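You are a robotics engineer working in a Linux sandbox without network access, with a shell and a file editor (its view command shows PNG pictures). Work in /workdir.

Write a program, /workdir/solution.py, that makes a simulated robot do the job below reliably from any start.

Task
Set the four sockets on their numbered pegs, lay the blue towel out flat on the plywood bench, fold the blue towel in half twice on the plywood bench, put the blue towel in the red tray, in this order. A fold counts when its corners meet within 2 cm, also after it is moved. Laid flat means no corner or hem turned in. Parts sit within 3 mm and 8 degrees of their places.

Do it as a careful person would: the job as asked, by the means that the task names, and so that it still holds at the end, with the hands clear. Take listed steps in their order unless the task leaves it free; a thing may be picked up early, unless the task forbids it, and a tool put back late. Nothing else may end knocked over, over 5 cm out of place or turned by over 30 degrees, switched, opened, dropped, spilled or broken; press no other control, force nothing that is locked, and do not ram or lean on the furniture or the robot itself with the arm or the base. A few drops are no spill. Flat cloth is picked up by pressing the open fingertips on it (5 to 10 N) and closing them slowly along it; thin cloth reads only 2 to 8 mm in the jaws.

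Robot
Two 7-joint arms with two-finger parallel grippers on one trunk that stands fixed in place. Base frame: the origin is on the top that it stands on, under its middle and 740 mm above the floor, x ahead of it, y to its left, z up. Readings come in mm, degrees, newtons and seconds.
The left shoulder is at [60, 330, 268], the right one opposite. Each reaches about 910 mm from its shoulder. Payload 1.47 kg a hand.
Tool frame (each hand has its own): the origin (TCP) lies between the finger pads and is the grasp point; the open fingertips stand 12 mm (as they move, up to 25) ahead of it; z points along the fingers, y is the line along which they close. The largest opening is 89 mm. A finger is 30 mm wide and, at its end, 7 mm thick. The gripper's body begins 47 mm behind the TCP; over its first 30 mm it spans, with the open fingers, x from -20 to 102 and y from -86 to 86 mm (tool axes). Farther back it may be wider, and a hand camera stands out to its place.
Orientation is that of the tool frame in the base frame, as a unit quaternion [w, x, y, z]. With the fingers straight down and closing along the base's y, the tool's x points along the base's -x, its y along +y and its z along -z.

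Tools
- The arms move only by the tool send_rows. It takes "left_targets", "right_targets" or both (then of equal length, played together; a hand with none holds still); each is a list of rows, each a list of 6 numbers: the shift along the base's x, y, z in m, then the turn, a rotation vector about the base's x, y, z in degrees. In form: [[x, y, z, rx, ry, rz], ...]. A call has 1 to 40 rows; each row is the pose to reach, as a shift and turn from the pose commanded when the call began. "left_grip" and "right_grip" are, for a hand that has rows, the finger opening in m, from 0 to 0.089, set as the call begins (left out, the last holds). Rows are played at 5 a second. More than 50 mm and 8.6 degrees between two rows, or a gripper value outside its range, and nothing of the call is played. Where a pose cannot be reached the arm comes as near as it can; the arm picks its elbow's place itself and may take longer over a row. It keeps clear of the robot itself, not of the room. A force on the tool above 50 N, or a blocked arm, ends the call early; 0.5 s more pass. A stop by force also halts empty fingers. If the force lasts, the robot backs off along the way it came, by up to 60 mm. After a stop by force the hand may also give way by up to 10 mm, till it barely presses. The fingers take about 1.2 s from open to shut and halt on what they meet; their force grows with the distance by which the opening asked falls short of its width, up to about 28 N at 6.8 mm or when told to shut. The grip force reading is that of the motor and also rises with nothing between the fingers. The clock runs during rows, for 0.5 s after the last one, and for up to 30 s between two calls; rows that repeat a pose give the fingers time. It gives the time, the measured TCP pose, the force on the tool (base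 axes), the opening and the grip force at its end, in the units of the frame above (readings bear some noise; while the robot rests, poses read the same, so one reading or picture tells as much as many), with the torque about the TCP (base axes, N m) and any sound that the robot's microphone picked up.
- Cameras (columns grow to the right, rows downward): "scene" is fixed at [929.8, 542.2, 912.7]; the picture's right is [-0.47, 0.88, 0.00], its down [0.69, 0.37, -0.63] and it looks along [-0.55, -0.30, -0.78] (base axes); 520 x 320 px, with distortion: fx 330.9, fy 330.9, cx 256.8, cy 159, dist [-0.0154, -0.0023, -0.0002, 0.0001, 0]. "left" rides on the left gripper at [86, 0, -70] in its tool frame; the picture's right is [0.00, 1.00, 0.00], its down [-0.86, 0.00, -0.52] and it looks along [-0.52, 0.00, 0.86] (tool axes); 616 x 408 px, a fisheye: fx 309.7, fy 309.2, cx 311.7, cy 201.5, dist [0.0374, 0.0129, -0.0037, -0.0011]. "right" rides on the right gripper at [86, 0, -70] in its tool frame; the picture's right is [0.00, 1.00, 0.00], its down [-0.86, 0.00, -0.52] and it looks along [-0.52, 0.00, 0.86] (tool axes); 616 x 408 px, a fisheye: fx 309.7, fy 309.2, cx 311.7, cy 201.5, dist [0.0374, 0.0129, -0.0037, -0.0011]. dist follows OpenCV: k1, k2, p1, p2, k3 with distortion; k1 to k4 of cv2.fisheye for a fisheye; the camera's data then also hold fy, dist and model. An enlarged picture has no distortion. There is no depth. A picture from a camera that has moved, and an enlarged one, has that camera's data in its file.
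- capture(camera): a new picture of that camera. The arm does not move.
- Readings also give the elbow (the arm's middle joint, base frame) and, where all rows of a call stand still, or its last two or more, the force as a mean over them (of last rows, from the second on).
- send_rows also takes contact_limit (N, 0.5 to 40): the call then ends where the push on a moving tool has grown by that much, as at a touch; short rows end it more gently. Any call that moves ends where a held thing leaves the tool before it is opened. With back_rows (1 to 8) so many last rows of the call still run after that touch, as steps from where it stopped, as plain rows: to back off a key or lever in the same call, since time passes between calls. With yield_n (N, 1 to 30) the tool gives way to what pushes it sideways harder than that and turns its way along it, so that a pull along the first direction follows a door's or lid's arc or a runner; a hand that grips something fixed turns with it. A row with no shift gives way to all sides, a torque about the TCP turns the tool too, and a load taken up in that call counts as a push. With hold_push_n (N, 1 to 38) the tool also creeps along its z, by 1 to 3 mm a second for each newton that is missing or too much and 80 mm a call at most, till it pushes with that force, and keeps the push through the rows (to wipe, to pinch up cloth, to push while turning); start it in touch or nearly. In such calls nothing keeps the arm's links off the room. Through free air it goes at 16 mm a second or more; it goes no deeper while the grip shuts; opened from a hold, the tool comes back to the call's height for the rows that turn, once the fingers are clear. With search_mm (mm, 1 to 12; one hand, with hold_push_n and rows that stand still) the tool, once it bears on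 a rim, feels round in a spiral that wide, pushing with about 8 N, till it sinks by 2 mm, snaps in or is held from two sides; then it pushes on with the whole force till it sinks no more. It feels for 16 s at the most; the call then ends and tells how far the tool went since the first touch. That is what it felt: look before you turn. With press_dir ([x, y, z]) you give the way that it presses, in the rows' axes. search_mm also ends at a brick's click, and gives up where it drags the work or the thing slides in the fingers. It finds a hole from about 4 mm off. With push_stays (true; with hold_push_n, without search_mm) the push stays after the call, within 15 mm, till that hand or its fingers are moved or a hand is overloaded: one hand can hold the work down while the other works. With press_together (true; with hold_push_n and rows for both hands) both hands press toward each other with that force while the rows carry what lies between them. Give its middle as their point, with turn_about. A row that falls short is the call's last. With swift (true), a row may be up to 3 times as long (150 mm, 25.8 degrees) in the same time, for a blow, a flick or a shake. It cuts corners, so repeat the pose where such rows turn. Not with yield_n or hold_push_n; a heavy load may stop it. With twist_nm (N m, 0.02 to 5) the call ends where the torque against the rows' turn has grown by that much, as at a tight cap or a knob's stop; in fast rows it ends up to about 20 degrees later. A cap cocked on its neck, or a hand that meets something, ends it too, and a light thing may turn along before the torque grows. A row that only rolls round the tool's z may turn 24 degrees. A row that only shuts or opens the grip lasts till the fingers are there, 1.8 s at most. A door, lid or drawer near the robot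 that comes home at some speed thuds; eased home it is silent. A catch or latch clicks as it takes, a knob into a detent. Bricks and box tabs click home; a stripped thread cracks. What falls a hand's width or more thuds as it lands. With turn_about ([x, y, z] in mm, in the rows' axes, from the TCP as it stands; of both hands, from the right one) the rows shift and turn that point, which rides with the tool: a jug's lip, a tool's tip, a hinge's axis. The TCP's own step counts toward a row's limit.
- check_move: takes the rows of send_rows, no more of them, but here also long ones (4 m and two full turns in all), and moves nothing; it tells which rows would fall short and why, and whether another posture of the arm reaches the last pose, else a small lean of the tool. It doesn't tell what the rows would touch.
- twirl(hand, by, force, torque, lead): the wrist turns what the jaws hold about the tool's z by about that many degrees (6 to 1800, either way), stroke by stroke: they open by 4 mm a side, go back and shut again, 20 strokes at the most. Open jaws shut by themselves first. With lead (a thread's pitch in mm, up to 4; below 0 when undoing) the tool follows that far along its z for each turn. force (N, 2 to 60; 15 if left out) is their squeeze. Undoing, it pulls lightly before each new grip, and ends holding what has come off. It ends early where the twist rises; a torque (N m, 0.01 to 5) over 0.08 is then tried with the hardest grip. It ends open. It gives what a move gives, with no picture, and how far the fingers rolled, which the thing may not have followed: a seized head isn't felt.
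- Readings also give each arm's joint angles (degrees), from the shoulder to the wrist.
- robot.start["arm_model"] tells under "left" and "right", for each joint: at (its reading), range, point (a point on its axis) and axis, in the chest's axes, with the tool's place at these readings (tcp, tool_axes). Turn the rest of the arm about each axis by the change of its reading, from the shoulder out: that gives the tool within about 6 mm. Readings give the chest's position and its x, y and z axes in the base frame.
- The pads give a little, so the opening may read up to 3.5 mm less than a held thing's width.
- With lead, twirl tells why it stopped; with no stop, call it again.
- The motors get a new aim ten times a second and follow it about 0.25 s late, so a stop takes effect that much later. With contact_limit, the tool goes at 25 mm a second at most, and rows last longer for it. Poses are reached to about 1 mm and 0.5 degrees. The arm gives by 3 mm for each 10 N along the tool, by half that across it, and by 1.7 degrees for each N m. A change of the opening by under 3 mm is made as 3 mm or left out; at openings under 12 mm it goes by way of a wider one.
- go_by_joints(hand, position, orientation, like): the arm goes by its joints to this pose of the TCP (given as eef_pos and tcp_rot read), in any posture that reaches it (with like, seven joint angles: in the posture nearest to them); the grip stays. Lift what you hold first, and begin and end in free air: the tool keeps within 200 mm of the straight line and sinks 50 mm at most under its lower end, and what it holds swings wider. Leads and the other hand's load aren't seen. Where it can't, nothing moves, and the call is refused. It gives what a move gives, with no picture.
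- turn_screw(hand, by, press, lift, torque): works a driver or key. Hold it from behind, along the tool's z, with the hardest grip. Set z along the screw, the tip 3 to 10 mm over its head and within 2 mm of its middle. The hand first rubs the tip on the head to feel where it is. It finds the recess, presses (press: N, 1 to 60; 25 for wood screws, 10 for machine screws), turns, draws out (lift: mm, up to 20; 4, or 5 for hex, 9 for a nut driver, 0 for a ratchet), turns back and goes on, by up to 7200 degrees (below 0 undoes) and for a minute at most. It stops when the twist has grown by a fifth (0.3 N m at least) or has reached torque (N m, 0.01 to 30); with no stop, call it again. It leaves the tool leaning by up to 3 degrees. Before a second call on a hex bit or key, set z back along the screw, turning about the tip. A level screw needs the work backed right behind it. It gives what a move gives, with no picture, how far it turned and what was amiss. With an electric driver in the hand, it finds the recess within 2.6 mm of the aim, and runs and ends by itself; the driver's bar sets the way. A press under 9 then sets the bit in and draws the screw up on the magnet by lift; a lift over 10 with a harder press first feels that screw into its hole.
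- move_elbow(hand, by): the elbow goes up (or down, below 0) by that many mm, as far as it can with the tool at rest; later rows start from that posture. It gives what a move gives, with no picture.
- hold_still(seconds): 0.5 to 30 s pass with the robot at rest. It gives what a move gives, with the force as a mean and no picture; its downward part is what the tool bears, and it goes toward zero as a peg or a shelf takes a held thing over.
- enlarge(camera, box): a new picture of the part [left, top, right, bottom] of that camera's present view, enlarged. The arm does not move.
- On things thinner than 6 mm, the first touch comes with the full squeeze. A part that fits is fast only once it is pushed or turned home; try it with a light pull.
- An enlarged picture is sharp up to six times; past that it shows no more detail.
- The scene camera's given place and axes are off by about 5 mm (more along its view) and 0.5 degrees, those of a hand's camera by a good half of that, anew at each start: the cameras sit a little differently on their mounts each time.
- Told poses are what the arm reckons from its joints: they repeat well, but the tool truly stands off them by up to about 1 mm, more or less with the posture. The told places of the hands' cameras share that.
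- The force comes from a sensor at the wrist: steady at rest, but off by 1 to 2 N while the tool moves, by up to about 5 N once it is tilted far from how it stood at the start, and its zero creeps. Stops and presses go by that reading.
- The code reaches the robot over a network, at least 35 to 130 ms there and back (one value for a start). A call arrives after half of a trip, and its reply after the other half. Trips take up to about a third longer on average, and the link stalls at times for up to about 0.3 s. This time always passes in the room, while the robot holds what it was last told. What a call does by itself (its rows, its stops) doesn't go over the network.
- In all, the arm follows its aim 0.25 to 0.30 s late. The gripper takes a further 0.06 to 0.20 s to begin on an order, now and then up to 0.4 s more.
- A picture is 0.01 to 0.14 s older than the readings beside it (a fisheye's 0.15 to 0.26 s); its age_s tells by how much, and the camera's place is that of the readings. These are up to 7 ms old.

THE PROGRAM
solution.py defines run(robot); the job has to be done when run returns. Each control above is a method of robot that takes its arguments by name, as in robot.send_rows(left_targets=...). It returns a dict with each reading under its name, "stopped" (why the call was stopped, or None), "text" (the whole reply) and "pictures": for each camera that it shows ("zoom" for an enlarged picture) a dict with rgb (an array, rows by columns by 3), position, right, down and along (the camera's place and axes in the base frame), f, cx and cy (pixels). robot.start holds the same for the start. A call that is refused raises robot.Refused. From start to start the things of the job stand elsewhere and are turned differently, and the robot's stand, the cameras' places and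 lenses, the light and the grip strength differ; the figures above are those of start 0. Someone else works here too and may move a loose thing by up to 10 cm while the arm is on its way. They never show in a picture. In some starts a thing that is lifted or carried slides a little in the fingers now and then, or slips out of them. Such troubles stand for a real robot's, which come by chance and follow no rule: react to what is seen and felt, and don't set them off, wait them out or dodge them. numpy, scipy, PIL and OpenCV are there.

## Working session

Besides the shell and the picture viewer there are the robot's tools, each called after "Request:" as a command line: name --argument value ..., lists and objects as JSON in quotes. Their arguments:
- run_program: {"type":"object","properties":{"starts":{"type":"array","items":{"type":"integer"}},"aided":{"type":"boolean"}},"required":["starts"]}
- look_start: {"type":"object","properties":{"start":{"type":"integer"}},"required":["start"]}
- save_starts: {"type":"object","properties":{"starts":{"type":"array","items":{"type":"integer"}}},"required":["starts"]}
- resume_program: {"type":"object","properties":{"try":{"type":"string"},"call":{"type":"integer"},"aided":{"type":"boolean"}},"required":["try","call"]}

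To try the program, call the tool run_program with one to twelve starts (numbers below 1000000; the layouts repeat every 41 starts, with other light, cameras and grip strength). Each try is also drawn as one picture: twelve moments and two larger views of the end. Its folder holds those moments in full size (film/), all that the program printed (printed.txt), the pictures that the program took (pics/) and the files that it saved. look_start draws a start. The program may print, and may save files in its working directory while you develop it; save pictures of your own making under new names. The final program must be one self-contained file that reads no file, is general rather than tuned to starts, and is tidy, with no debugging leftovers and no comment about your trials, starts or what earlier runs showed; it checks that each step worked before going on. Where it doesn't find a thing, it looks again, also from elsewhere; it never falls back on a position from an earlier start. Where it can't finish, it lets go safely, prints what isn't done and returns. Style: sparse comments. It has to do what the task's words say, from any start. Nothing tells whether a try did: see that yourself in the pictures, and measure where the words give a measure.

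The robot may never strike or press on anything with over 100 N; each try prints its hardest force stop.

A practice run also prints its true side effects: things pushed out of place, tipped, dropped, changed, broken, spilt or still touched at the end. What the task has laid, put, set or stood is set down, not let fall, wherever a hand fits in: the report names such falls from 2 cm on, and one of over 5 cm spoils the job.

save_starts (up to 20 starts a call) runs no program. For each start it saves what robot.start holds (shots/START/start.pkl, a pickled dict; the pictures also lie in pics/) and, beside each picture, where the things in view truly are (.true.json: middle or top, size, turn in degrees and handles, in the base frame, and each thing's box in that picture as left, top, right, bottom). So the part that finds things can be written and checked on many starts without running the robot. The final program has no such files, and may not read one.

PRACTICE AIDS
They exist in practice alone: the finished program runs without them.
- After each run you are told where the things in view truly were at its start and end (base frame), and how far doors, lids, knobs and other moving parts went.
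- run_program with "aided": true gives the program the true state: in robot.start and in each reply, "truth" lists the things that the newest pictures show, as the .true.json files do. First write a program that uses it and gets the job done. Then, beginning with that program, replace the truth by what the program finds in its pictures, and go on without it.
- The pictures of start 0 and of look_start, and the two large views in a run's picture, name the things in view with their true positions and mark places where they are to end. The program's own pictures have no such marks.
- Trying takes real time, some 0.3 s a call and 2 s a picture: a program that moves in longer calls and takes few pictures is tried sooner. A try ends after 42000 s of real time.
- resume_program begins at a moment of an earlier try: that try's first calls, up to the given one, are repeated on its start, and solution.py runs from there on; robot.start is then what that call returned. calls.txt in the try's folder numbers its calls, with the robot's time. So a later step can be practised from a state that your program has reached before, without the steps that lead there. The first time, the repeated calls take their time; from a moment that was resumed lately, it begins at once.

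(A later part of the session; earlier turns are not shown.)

```bash
cd /workdir && cat src/towel.py src/folder.py
```

```text
HOVER = 150.0


def on_tips(xy, z, yaw, lean):
    """The pose that has the shut fingertips at this place."""
    p = pose(xy, z, yaw, lean)
    p[:3] += swing(p[4:]).apply(24 * UP)
    return p


def tips_of(p):
    return p[:3] - swing(p[4:]).apply(24 * UP)


def shifted(p, by):
    return p + np.r_[by, 0, 0, 0, 0]


class Spot:
    """A place to pinch. From a closer view, update tells where it has got to."""

    def __init__(self, xy, closing, update, layers=1, thinnest=0.0):
        self.xy, self.closing, self.update, self.layers, self.thinnest = xy, closing, update, layers, thinnest
        self.opening, self.push = {0: (0, 8), 1: (36, 7)}.get(layers, (43, 10))

    @classmethod
    def on(cls, sheet, xy, closing):
        return cls(xy, closing, lambda seen: xy + sheet.slide(seen, xy))


class ClothHands:
    """Pinching, hanging and laying, with the choice of where."""

    def __init__(self, worker):
        self.worker, self.arms, self.eyes, self.bench = worker, worker.arms, worker.eyes, worker.bench
        self.holding = set()

    def map_room(self, tray):
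        bench = self.bench
        xy = bench.grid.points()[..., :2]
        bench.relief = np.maximum(130.0 * ndimage.binary_dilation(bench.wall), 30.0 * (abs(tray.gap(xy) + 2) < 9))
        free = bench.top & (tray.gap(xy) > 0) & (bench.rail.gap(xy) > 0) & (np.linalg.norm(xy, axis=2) > 55)
        for hand in HANDS:
            free &= np.linalg.norm(xy - self.arms.shoulder[hand][:2], axis=2) > 68
        self.room = (ndimage.distance_transform_edt(free) - ndimage.distance_transform_edt(~free)) * bench.grid.step
        cells = xy[::4, ::4][self.room[::4, ::4] > 10]
        self.cells = cells[self.awkward("left", cells) + self.awkward("right", cells) < 40]
        self.centre = self.cells[np.argmin(self.cramped(self.cells, 250) / 20 + self.awkward_pair(
            self.cells + [0, 230], self.cells - [0, 230]))]

    def cramped(self, xy, margin):
        return (np.maximum(0, margin - self.bench.lookup(self.room, xy)) / 10) ** 2

    def awkward(self, hand, xy):
        """A quick guess at the strain of working at these places."""
        own, apart = (np.linalg.norm(xy - self.arms.shoulder[h][:2], axis=-1) for h in (hand, other(hand)))
        return ((np.maximum(0, 300 - own) / 45) ** 2 + (np.maximum(0, own - 540) / 55) ** 2
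                + (np.maximum(0, 300 - apart) / 30) ** 2 + (np.maximum(0, 130 - xy[..., 0]) / 30) ** 2)

    def awkward_pair(self, a, b):
        sine = (a - b)[..., 1] / np.linalg.norm(a - b, axis=-1)
        return np.minimum(self.awkward("left", a) + self.awkward("right", b) + 2 * (1 - sine) ** 4,
                          self.awkward("left", b) + self.awkward("right", a) + 2 * (1 + sine) ** 4)

    def aloft(self, hand, xy, z, yaw):
        """The fingertips at this place, as nearly down as the arm's length allows."""
        out = self.arms.outward(hand, xy)
        sense = 1 if self.arms.stretch(hand, on_tips(xy, z, yaw, (0, 0))) > 400 else -1
        for lean in range(0, 64, 3):
            p = on_tips(xy, max(z, 7 + lean / 4), yaw, sense * lean * out)
            if 190 < self.arms.stretch(hand, p) < 610:
                break
        return p

    def toil(self, hand, p, opening=40):
        """The strain of a pose; without bound where the hand would touch something other than the bench."""
        points = p[:3] + tool_rot(p).apply(hand_points(opening))
        height = self.bench.height(points[:, :2], margin=6, cloth=0)
        return math.inf if ((height > 0) & (points[:, 2] < height + 5)).any() else self.arms.strain(hand, p)

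    def clash(self, poses):
        a, b = (p[:3] + tool_rot(p).apply(hand_points(40)) for p in poses)
        gap = spatial.distance.cdist(a, b).min()
        return math.inf if gap < 25 else (max(0, 45 - gap) / 10) ** 2

    def pinches(self, hand, spot):
        options = []
        for turn, pitch in itertools.product((90, -90), (0, -12, -24, 12, 24)):
            yaw = self.arms.easy_yaw(hand, spot.xy, spot.closing + turn)
            p = on_tips(spot.xy + np.sign(pitch) * 8 * toward(yaw), abs(pitch) / 4, yaw, pitch * toward(yaw))
            options.append((self.toil(hand, p) + abs(pitch) / (2 if spot.thinnest else 15), p))
        return sorted((o for o in options if o[0] < math.inf), key=lambda o: o[0])

    def hover(self, p):
        return raised(p, HOVER - p[2])

    def approach(self, grips):
        """Brings the hands, one after the other, over their pinches if the way down is open."""
        arms = self.arms
        for order in itertools.permutations(grips):
            ways = {hand: [arms.aim[hand]] for hand in grips}
            for hand in order:
                for p in arms.way(hand, self.hover(grips[hand][0]), TRAVEL):
                    for h in grips:
                        ways[h].append(p if h == hand else ways[h][-1])
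            if arms.possible({h: ways[h] + [grips[h][0]] for h in grips}):
                for hand in order:
                    p, spot = grips[hand]
                    arms.move(hand, *arms.way(hand, self.hover(p), TRAVEL), grip=spot.opening)
                return True
        return False

    def glance(self, hand, near):
        return Sheet(self.bench, [self.eyes.look(hand)], near, half=300, step=1.0)

    def touch(self, hand, p):
        self.arms.move(hand, raised(p, 16))
        if not self.arms.attempt({hand: [raised(p, -5)]}, contact_limit=4):
            raise Trouble("the fingers met nothing")
        self.holding.add(hand)

    def pinch(self, hand, p, spot):
        arms = self.arms
        self.touch(hand, p)
        arms.grip(hand, 0, rows=2, hold_push_n=spot.push, press_dir=[0, 0, -1])
        if arms.width(hand) < spot.thinnest:
            arms.grip(hand, spot.opening)
            arms.grip(hand, 0, rows=2, hold_push_n=spot.push + 3, press_dir=[0, 0, -1])
        if arms.width(hand) < 0.7:
            raise Trouble("the pinch is empty")

    def scoop(self, hand, p, spot):
        """The inner finger pins the layers, the outer one sweeps their edges up against it."""
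        arms, inward = self.arms, toward(spot.closing)
        self.touch(hand, p + np.r_[0, 0, 0, 0, 3 * inward])
        p = raised(arms.aim[hand], -2)
        arms.move(hand, p)
        for opening in (35, 27, 19, 12, 0):
            step = shifted(p, (spot.opening - max(opening, 6)) / 2 * inward)
            arms.send({hand: [raised(step, fingertip(opening) - fingertip(spot.opening))]}, {hand: opening})
        if arms.width(hand) < spot.thinnest:
            raise Trouble("the pinch is too thin")

    def pat(self, tip):
        """Presses a curled corner down with shut fingertips."""
        spot = Spot(tip.xy + 14 * tip.inward, heading(tip.inward), None, layers=0)
        options = [(cost, hand, p) for hand in HANDS for cost, p in self.pinches(hand, spot)]
        for _, hand, p in sorted(options, key=lambda o: o[0])[:4]:
            self.worker.park(other(hand))
            if self.approach({hand: (p, spot)}):
                self.arms.move(hand, raised(p, 12))
                self.arms.attempt({hand: [raised(p, -5)]}, contact_limit=spot.push)
                self.arms.move(hand, self.hover(p))
                return

    def take(self, options):
        """Each option is a cost and, hand by hand, a pose and its spot."""
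        for _, grips in sorted(options, key=lambda o: o[0])[:8]:
            if len(grips) == 1 and not self.holding:
                self.worker.park(other(*grips))
            if self.approach(grips):
                for hand, (p, spot) in grips.items():
                    p = shifted(p, spot.update(self.glance(hand, p)) - spot.xy)
                    self.arms.move(hand, self.hover(p))
                    (self.scoop if spot.layers > 2 else self.pinch)(hand, p, spot)
                return list(grips)
        raise Trouble("the towel is out of reach")

    def pairings(self, first, second):
        for a, b in (HANDS, HANDS[::-1]):
            crossing = 2 * (1 - self.worker.side(a) * unit(first.xy - second.xy)[1]) ** 4
            for (cost, p), (more, q) in itertools.product(self.pinches(a, first), self.pinches(b, second)):
                yield cost + more + crossing + self.clash((p, q)), {a: (p, first), b: (q, second)}

    def line(self):
        """Middle, heading and length of the line from the right fingertips to the left."""
        a, b = (tips_of(self.arms.aim[hand])[:2] for hand in HANDS)
        return (a + b) / 2, 90 + wrap(heading(a - b) - 90), dist(a, b)

    def abreast(self, stations, turns):
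        """Way points of both hands; a station is a line's middle, heading, length and height."""
        return {hand: [self.aloft(hand, middle + self.worker.side(hand) * span / 2 * toward(angle), z, angle + turns[hand])
                       for middle, angle, span, z in stations] for hand in HANDS}

    def lay_places(self, shape, span, drag, onward):
        """Where to lay a hanging sheet: cost, middle and heading of the held line, direction of travel."""
        rim = np.concatenate([np.linspace(a, b, 6) for a, b in zip(shape, np.roll(shape, 1, 0))])
        places = []
        for angle, side in itertools.product(range(0, 181, 10), (1, -1)):
            e = toward(angle)
            n = side * across(e)

            def place(s, t):
                return self.cells + s * e - t * n

            cost = np.max([self.cramped(place(s, t), 40) + self.cramped(place(s, t + drag), 10) / 3 for s, t in rim], 0)
            cost += self.awkward("left", place(span / 2, 0)) + self.awkward("right", place(-span / 2, 0))
            cost += 2 * (1 - e[1]) ** 4 + onward(place, side)
            for _ in range(2):
                best = int(np.argmin(cost))
                places.append((cost[best], self.cells[best], angle, n))
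                cost = cost + 99 * (np.linalg.norm(self.cells - self.cells[best], axis=1) < 35)
        return sorted(places, key=lambda p: p[0])

    def turns(self):
        return {hand: self.arms.aim[hand][3] - self.line()[1] for hand in HANDS}

    def hoist(self, z, longest, line=None):
        """Lifts what both hands hold, where it is or to the given line, and pulls it taut. Gives the span."""
        arms, turns = self.arms, self.turns()
        middle, angle, span = self.line()
        if line is None:
            stations = [(middle, angle, span - 6, height) for height in (z / 3, 2 * z / 3, z)]
        else:
            arms.follow({h: [self.aloft(h, tips_of(arms.aim[h]), 240, arms.aim[h][3])] for h in HANDS}, speed=150)
            stations, turns = [(*line, z)], dict.fromkeys(HANDS, -90)
        arms.follow(self.abreast(stations, turns), speed=130)
        middle, angle, _, _ = stations[-1]

        def tension():
            return (arms.force("right") - arms.force("left"))[:2] @ toward(angle) / 2

        slack = tension()
        for _ in range(4):
            if not arms.attempt(self.abreast([(middle, angle, longest, z)], turns), contact_limit=2.2) or tension() > slack + 1.3:
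                break
        self.check_hold()
        return self.line()[2]

    def check_hold(self):
        if min(self.arms.width(hand) for hand in self.holding) < 0.5:
            raise Trouble("the towel slipped")

    def descent(self, hang, drag):
        """How far short of its end and how high the held edge goes while a hanging sheet is laid."""
        taut = [(hang * u ** 2 + drag * (0.6 * u ** 3 + 0.4 * u), hang * u) for u in (0.85, 0.65, 0.45, 0.25)]
        return [(hang + drag + 45, hang + 22), *taut, (0, 7)]

    def lay(self, shape, drag, onward):
        """Draws what hangs between the hands down on the bench; shape is its outline along and behind the held line."""
        arms, turns = self.arms, self.turns()
        middle, angle_now, span = self.line()
        hang = max(t for _, t in shape)
        options = []
        for cost, end, angle, n in self.lay_places(shape, span, drag, onward)[:16]:
            down = [(end - back * n, angle, span - 3, z) for back, z in self.descent(hang, drag)]
            over = [(middle + s * (down[0][0] - middle), angle_now + s * (angle - angle_now), *down[0][2:])
                    for s in (0.25, 0.5, 0.75, 1)]
            over, down = self.abreast(over, turns), self.abreast(down, turns)
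            cost += sum(max(self.toil(hand, p) for p in down[hand]) for hand in HANDS)
            options.append((cost + abs(angle - angle_now) / 60, (end, angle, n), over, down))
        for cost, place, over, down in sorted(options, key=lambda o: o[0]):
            if cost < math.inf and arms.possible({hand: over[hand] + down[hand] for hand in HANDS}):
                arms.follow(over, speed=140)
                arms.wait(0.5)
                self.check_hold()
                arms.follow(down, speed=110)
                self.release()
                return place
        raise Trouble("there is no room for the towel")

    def release(self):
        hands, self.holding = list(self.holding), set()
        self.arms.grip(hands, 30)
        self.arms.attempt({hand: [raised(self.arms.aim[hand], 100)] for hand in hands})

    def trail(self, hand):
        """Hangs the towel from one hand, draws its lowest corner along the bench and takes that with the other."""
        arms, free = self.arms, other(hand)
        self.worker.park(free)
        options, side = [], self.worker.side(hand)
        for angle in range(15 * side, 180 * side, 15 * side):
            d = toward(angle)
            cost = sum(self.cramped(self.cells + t * d, room) for t, room in ((-160, 50), (0, 110), (100, 100), (170, 40)))
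            cost += self.awkward(free, self.cells) + self.awkward(hand, self.cells + 260 * d) / 3 + 3 * (1 - abs(d[1])) ** 2
            cost += (np.maximum(0, np.linalg.norm(self.cells - 170 * d - arms.shoulder[hand][:2], axis=1) - 480) / 50) ** 2
            tail, now, yaw = self.cells[np.argmin(cost)], tips_of(arms.aim[hand]), angle - 90 * side
            way = [self.aloft(hand, now, max(now[2], 200), arms.aim[hand][3])]
            way += [self.aloft(hand, tail + t * d, z, yaw) for t, z in ((-170, 540), (-110, 470), (40, 360), (260, 330))]
            options.append((cost.min() + max(arms.strain(hand, p) for p in way[1:]) / 3, tail, d, way))
        for cost, tail, d, way in sorted(options, key=lambda o: o[0])[:8]:
            if arms.possible({hand: way}):
                break
        else:
            raise Trouble("there is no room for the towel")
        arms.move(hand, *way[:2], speed=200)
        arms.wait(1)
        arms.move(hand, *way[2:], speed=130)
        self.check_hold()
        spot = Spot(tail + 20 * d, heading(d), None)
        if not any(self.approach({free: (p, spot)}) for _, p in self.pinches(free, spot)):
            raise Trouble("the towel's end is out of reach")
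        sheet = self.glance(free, tail)
        tip = min((t for t in sheet.tips if min([99] + [dist(t.xy, xy) for xy in sheet.hidden]) > 10),
                  key=lambda t: t.xy @ d, default=None)
        if tip is None:
            raise Trouble("the towel's end is not in sight")
        self.take(self.corner_options(sheet, tip, (free,)))

    def corner_options(self, sheet, tip, hands=HANDS):
        for hand, turn in itertools.product(hands, (0, 30, -30, 60, -60)):
            spot = Spot.on(sheet, tip.xy + 26 * tip.inward, heading(tip.inward) + turn)
            for cost, p in self.pinches(hand, spot)[:4]:
                untwisted = self.worker.side(hand) * toward(p[3]) @ across(tip.inward)
                yield cost + abs(turn) / 30 - untwisted, {hand: (p, spot)}

    def let_go(self):
        """Puts down whatever is still held, in the open."""
        arms = self.arms
        held = [hand for hand in self.holding if arms.width(hand) > 0.4 and arms.pos(hand)[2] > 45]
        if held:
            high = max(arms.pos(hand)[2] for hand in held) > 100
            shift = (self.centre - np.mean([arms.aim[hand][:2] for hand in held], 0)) * high
            places = {h: tips_of(arms.aim[h])[:2] + shift for h in held}
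            yaws = {h: arms.aim[h][3] + (arms.azimuth(h, places[h]) - arms.azimuth(h, arms.aim[h])) * (len(held) == 1)
                    for h in held}
            if high:
                arms.attempt({h: [self.aloft(h, places[h], max(arms.aim[h][2], 250), yaws[h])] for h in held}, speed=150)
                arms.attempt({h: [self.aloft(h, tips_of(arms.aim[h]), 70, arms.aim[h][3])] for h in held}, speed=150)
            arms.attempt({h: [self.aloft(h, tips_of(arms.aim[h]), 12, arms.aim[h][3])] for h in held}, contact_limit=4)
        if self.holding:
            self.release()
        for hand in HANDS:
            arms.withdraw(hand, HOVER)
class TowelFolder:
    def __init__(self, worker):
        self.worker, self.arms, self.eyes, self.bench = worker, worker.arms, worker.eyes, worker.bench
        self.hands = ClothHands(worker)
        self.sizes = [(LONG, SHORT)]
        self.creases = []
        self.held_line = None
        self.patted = False

    def do_all(self):
        self.begin()
        for _ in range(22):
            try:
                if self.advance(self.look()):
                    return
            except Trouble:
                self.hands.let_go()
        raise Trouble("the towel is not " + ("laid out and folded", "folded twice", "in the tray")[len(self.creases)])

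    def advance(self, sheet):
        """Checks how the towel lies and takes the next step; a spoilt fold is undone. Tells whether all is done."""
        stowed = self.tray.gap(sheet.line).max() < 0
        if sheet.misfit(*self.sizes[-1]) > (18 if stowed else 13):
            del self.creases[:], self.sizes[1:]
            self.patted = False
        if sheet.misfit(*self.sizes[-1]) > 18 or not self.creases and sheet.misfit(*self.sizes[0]) > 13:
            hem = self.best_hem(sheet)
            self.spread(sheet, hem) if hem else self.gather(sheet)
        elif not self.patted:
            self.patted = True
            for corner in sorted(sheet.corners(), key=lambda xy: xy[1]):
                self.hands.pat(sheet.tip_near(corner, 30))
        elif len(self.creases) < 2:
            self.fold(sheet)
        elif not stowed:
            self.stow(sheet)
        else:
            return True
        return False

    def begin(self):
        bench, pictures = self.bench, self.worker.survey(VIEWS)
        bench.draw(pictures)
        if not bench.tray.any():
            raise Trouble("the tray was not found")
        self.tray = Tray(pictures, bench.grid.xy(np.argwhere(bench.tray).mean(0)[::-1]))
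        self.hands.map_room(self.tray)
        cells = np.argwhere(bench.cloth)[:, ::-1]
        self.near = bench.grid.xy(cells.mean(0)) if len(cells) else self.hands.centre
        self.axis = toward(90)

    def overhead(self, xy, z):
        arms, options = self.arms, []
        for hand, yaw, pitch in itertools.product(HANDS, range(-180, 180, 15), (16, 30, 44)):
            back = 63 + (pitch - 16) * (z + 70) / 55
            p = pitched(xy - back * toward(yaw), z, arms.easy_yaw(hand, xy, yaw), pitch)
            cost = arms.strain(hand, p) + 6 * (toward(yaw) @ self.axis) ** 2 + dist(arms.aim[hand][:2], xy) / 400
            options.append((cost + (pitch - 16) / 3, hand, p))
        for cost, hand, p in sorted(options, key=lambda o: o[0])[:10]:
            self.worker.park(other(hand))
            way = [arms.here(hand, z=max(arms.aim[hand][2], TRAVEL)), p]
            if cost < math.inf and arms.possible({hand: way}):
                arms.move(hand, *way, grip=OPEN)
                return self.eyes.look(hand)
        for hand in HANDS:
            arms.unwind(hand)
        raise Trouble("no view of the towel")

    def look(self):
        pictures, xy = [], self.near
        for _ in range(4):
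            pictures.append(self.overhead(xy, 400 - 70 * len(self.creases)))
            sheet = Sheet(self.bench, pictures, self.near)
            self.near, self.axis = sheet.middle, sheet.axis
            if not len(sheet.hidden):
                break
            xy = (sheet.middle + sheet.hidden[len(sheet.hidden) // 2]) / 2
        return sheet

    def lay(self, shape, drag, onward):
        end, angle, n = self.hands.lay(shape, drag, onward)
        self.near, self.axis = end - np.mean([t for _, t in shape]) * n, toward(angle)
        self.held_line = end
        return n

    def gather(self, sheet):
        """From a heap to a towel that is doubled along its diagonal."""
        hands = self.hands
        reach = max(dist(t.xy, sheet.middle) for t in sheet.tips)
        hand, = hands.take((cost + min(tip.flaw, 20) + (reach - dist(tip.xy, sheet.middle)) / 8, grips)
                           for tip in sheet.tips for cost, grips in hands.corner_options(sheet, tip))

        def onward(place, _):
            return sum(hands.awkward_pair(place(s * 215, 15), place(-s * 75, 205)) for s in (1, -1)) / 2

        for _ in range(3):
            hands.trail(hand)
            half = hands.hoist(290, 520, (hands.centre, 90, 260)) / 2
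            if half > 185:
                self.lay([(half + 25, -15), (120, 250), (-120, 250), (-half - 25, -15)], 50, onward)
                self.held_line = None
                return
            self.arms.grip(hand, 30)
            hands.holding.remove(hand)
            hand = other(hand)
        raise Trouble("no two corners were found")

    def best_hem(self, sheet):
        """A long hem with a sound corner, best not the one that was held last."""
        def cost(hem):
            again = self.held_line is not None and abs((self.held_line - hem.tip.xy) @ hem.inside) < 70
            return (hem.tip.flaw / 4 + abs(LONG - hem.reach) / 30 + max(0, 400 - hem.free) / 150 + 4 * again
                    + self.hands.awkward_pair(hem.place(45, 16), hem.place(390, 16)) / 4)

        return min(sheet.long_hems(), key=cost, default=None) if sheet.area > 0.53 * LONG * SHORT else None

    def spread(self, sheet, hem):
        """Lays the towel out from near the two ends of a long hem."""
        hands = self.hands
        if hem.free > hem.reach - 90:
            far = hem.spot(min(LONG - 42, hem.free - 22))
        else:
            far = max((hem.place(hem.reach - 26, d) for d in range(0, 22, 3)), key=sheet.depth)
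        hands.take(hands.pairings(*[Spot.on(sheet, xy, heading(hem.along)) for xy in (hem.spot(42), far)]))
        body = np.sign(across(toward(hands.line()[1])) @ hem.inside)
        hands.hoist(310, 440)

        def onward(place, side):
            return (hands.awkward_pair(place(0, 5), place(0, 265)) + 3 * (side == body)
                    + hands.awkward_pair(place(180, 265), place(-180, 265)) / 6)

        self.lay([(225, -16), (225, 278), (-225, 278), (-225, -16)], 70, onward)

    def middle_spot(self, ends, inward, inset, closing, **kind):
        """Inside the middle of the side between these corners."""
        def update(seen):
            return seen.nearest(np.mean([seen.tip_near(xy, 30).xy for xy in ends], 0)) + inset * inward

        return Spot(ends.mean(0) + inset * inward, heading(inward) + closing, update, **kind)

    def fold(self, sheet):
        """Lifts the towel by the line across its length and lays the two halves down together."""
        hands, (length, width) = self.hands, self.sizes[-1]
        sides = sheet.corners().reshape(2, 2, 2)
        if self.creases and (sides[0] - sides[1]).mean(0) @ self.creases[0] < 0:
            sides = sides[::-1]
        d = unit((sides[1] - sides[0]).mean(0))
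        if self.creases:
            spots = self.middle_spot(sides[0], d, 14, 90, layers=2), self.middle_spot(sides[1], -d, 24, 90, layers=2, thinnest=3.2)
        else:
            spots = self.middle_spot(sides[0], d, 18, 90), self.middle_spot(sides[1], -d, 18, 90)
        hands.take(hands.pairings(*spots))
        hang = length / 2 - 12
        hands.hoist(hang + 30, width - 20)

        def onward(place, _):
            if self.creases:
                return min(hands.awkward(h, place(0, 0)) + hands.awkward(h, self.tray.middle) for h in [self.tray_hand()])
            return hands.awkward_pair(place(0, 5), place(0, hang - 24))

        self.creases.append(self.lay([(width / 2, -10), (width / 2, hang), (-width / 2, hang), (-width / 2, -10)], 40, onward))
        self.sizes.append((width, length / 2))

    def find_tray(self):
        tray = Tray([self.overhead(self.tray.middle, 380)], self.tray.middle)
        if tray.sure and max(dist(tray.middle, self.tray.middle), 2 * abs(wrap(tray.yaw - self.tray.yaw, 180))) > 10:
            self.tray = tray
            self.hands.map_room(tray)

    def tray_hand(self):
        return min(HANDS, key=lambda hand: self.hands.awkward(hand, self.tray.middle))

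    def stow(self, sheet):
        """Takes the packet by its open end and draws it down into the tray."""
        self.find_tray()
        arms, hands, hand = self.arms, self.hands, self.tray_hand()
        corners = sheet.corners()
        ends = corners[np.argsort(-corners @ self.creases[0])[:2]]
        inward = unit(corners.mean(0) - ends.mean(0))
        spot, hang = self.middle_spot(ends, inward, 15, 0, layers=4, thinnest=1.0), 195

        def way(p, n):
            end = self.tray.middle + 108 * n
            yaw = arms.easy_yaw(hand, self.tray.middle, p[3] + heading(n) - heading(-inward))
            return [hands.aloft(hand, end - back * n, z + 4, yaw) for back, z in hands.descent(hang, 40)]

        def ways(p):
            options = [way(p, toward(self.tray.yaw + turn)) for turn in (0, 180)]
            return sorted(((max(hands.toil(hand, q, 30) for q in w), w) for w in options), key=lambda o: o[0])

        hands.take((cost + ways(p)[0][0], {hand: (p, spot)}) for cost, p in hands.pinches(hand, spot))
        p = arms.aim[hand]
        for _, down in ways(p):
            over = [raised(shifted(p, 30 * inward), 100), raised(shifted(p, 120 * inward), hang + 65), raised(down[0], 40)]
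            if arms.possible({hand: over + down}):
                arms.move(hand, *over, speed=130)
                arms.wait(1)
                hands.check_hold()
                arms.move(hand, *down, speed=100)
                hands.release()
                self.near = self.tray.middle
                return
        raise Trouble("the tray is out of reach")
```

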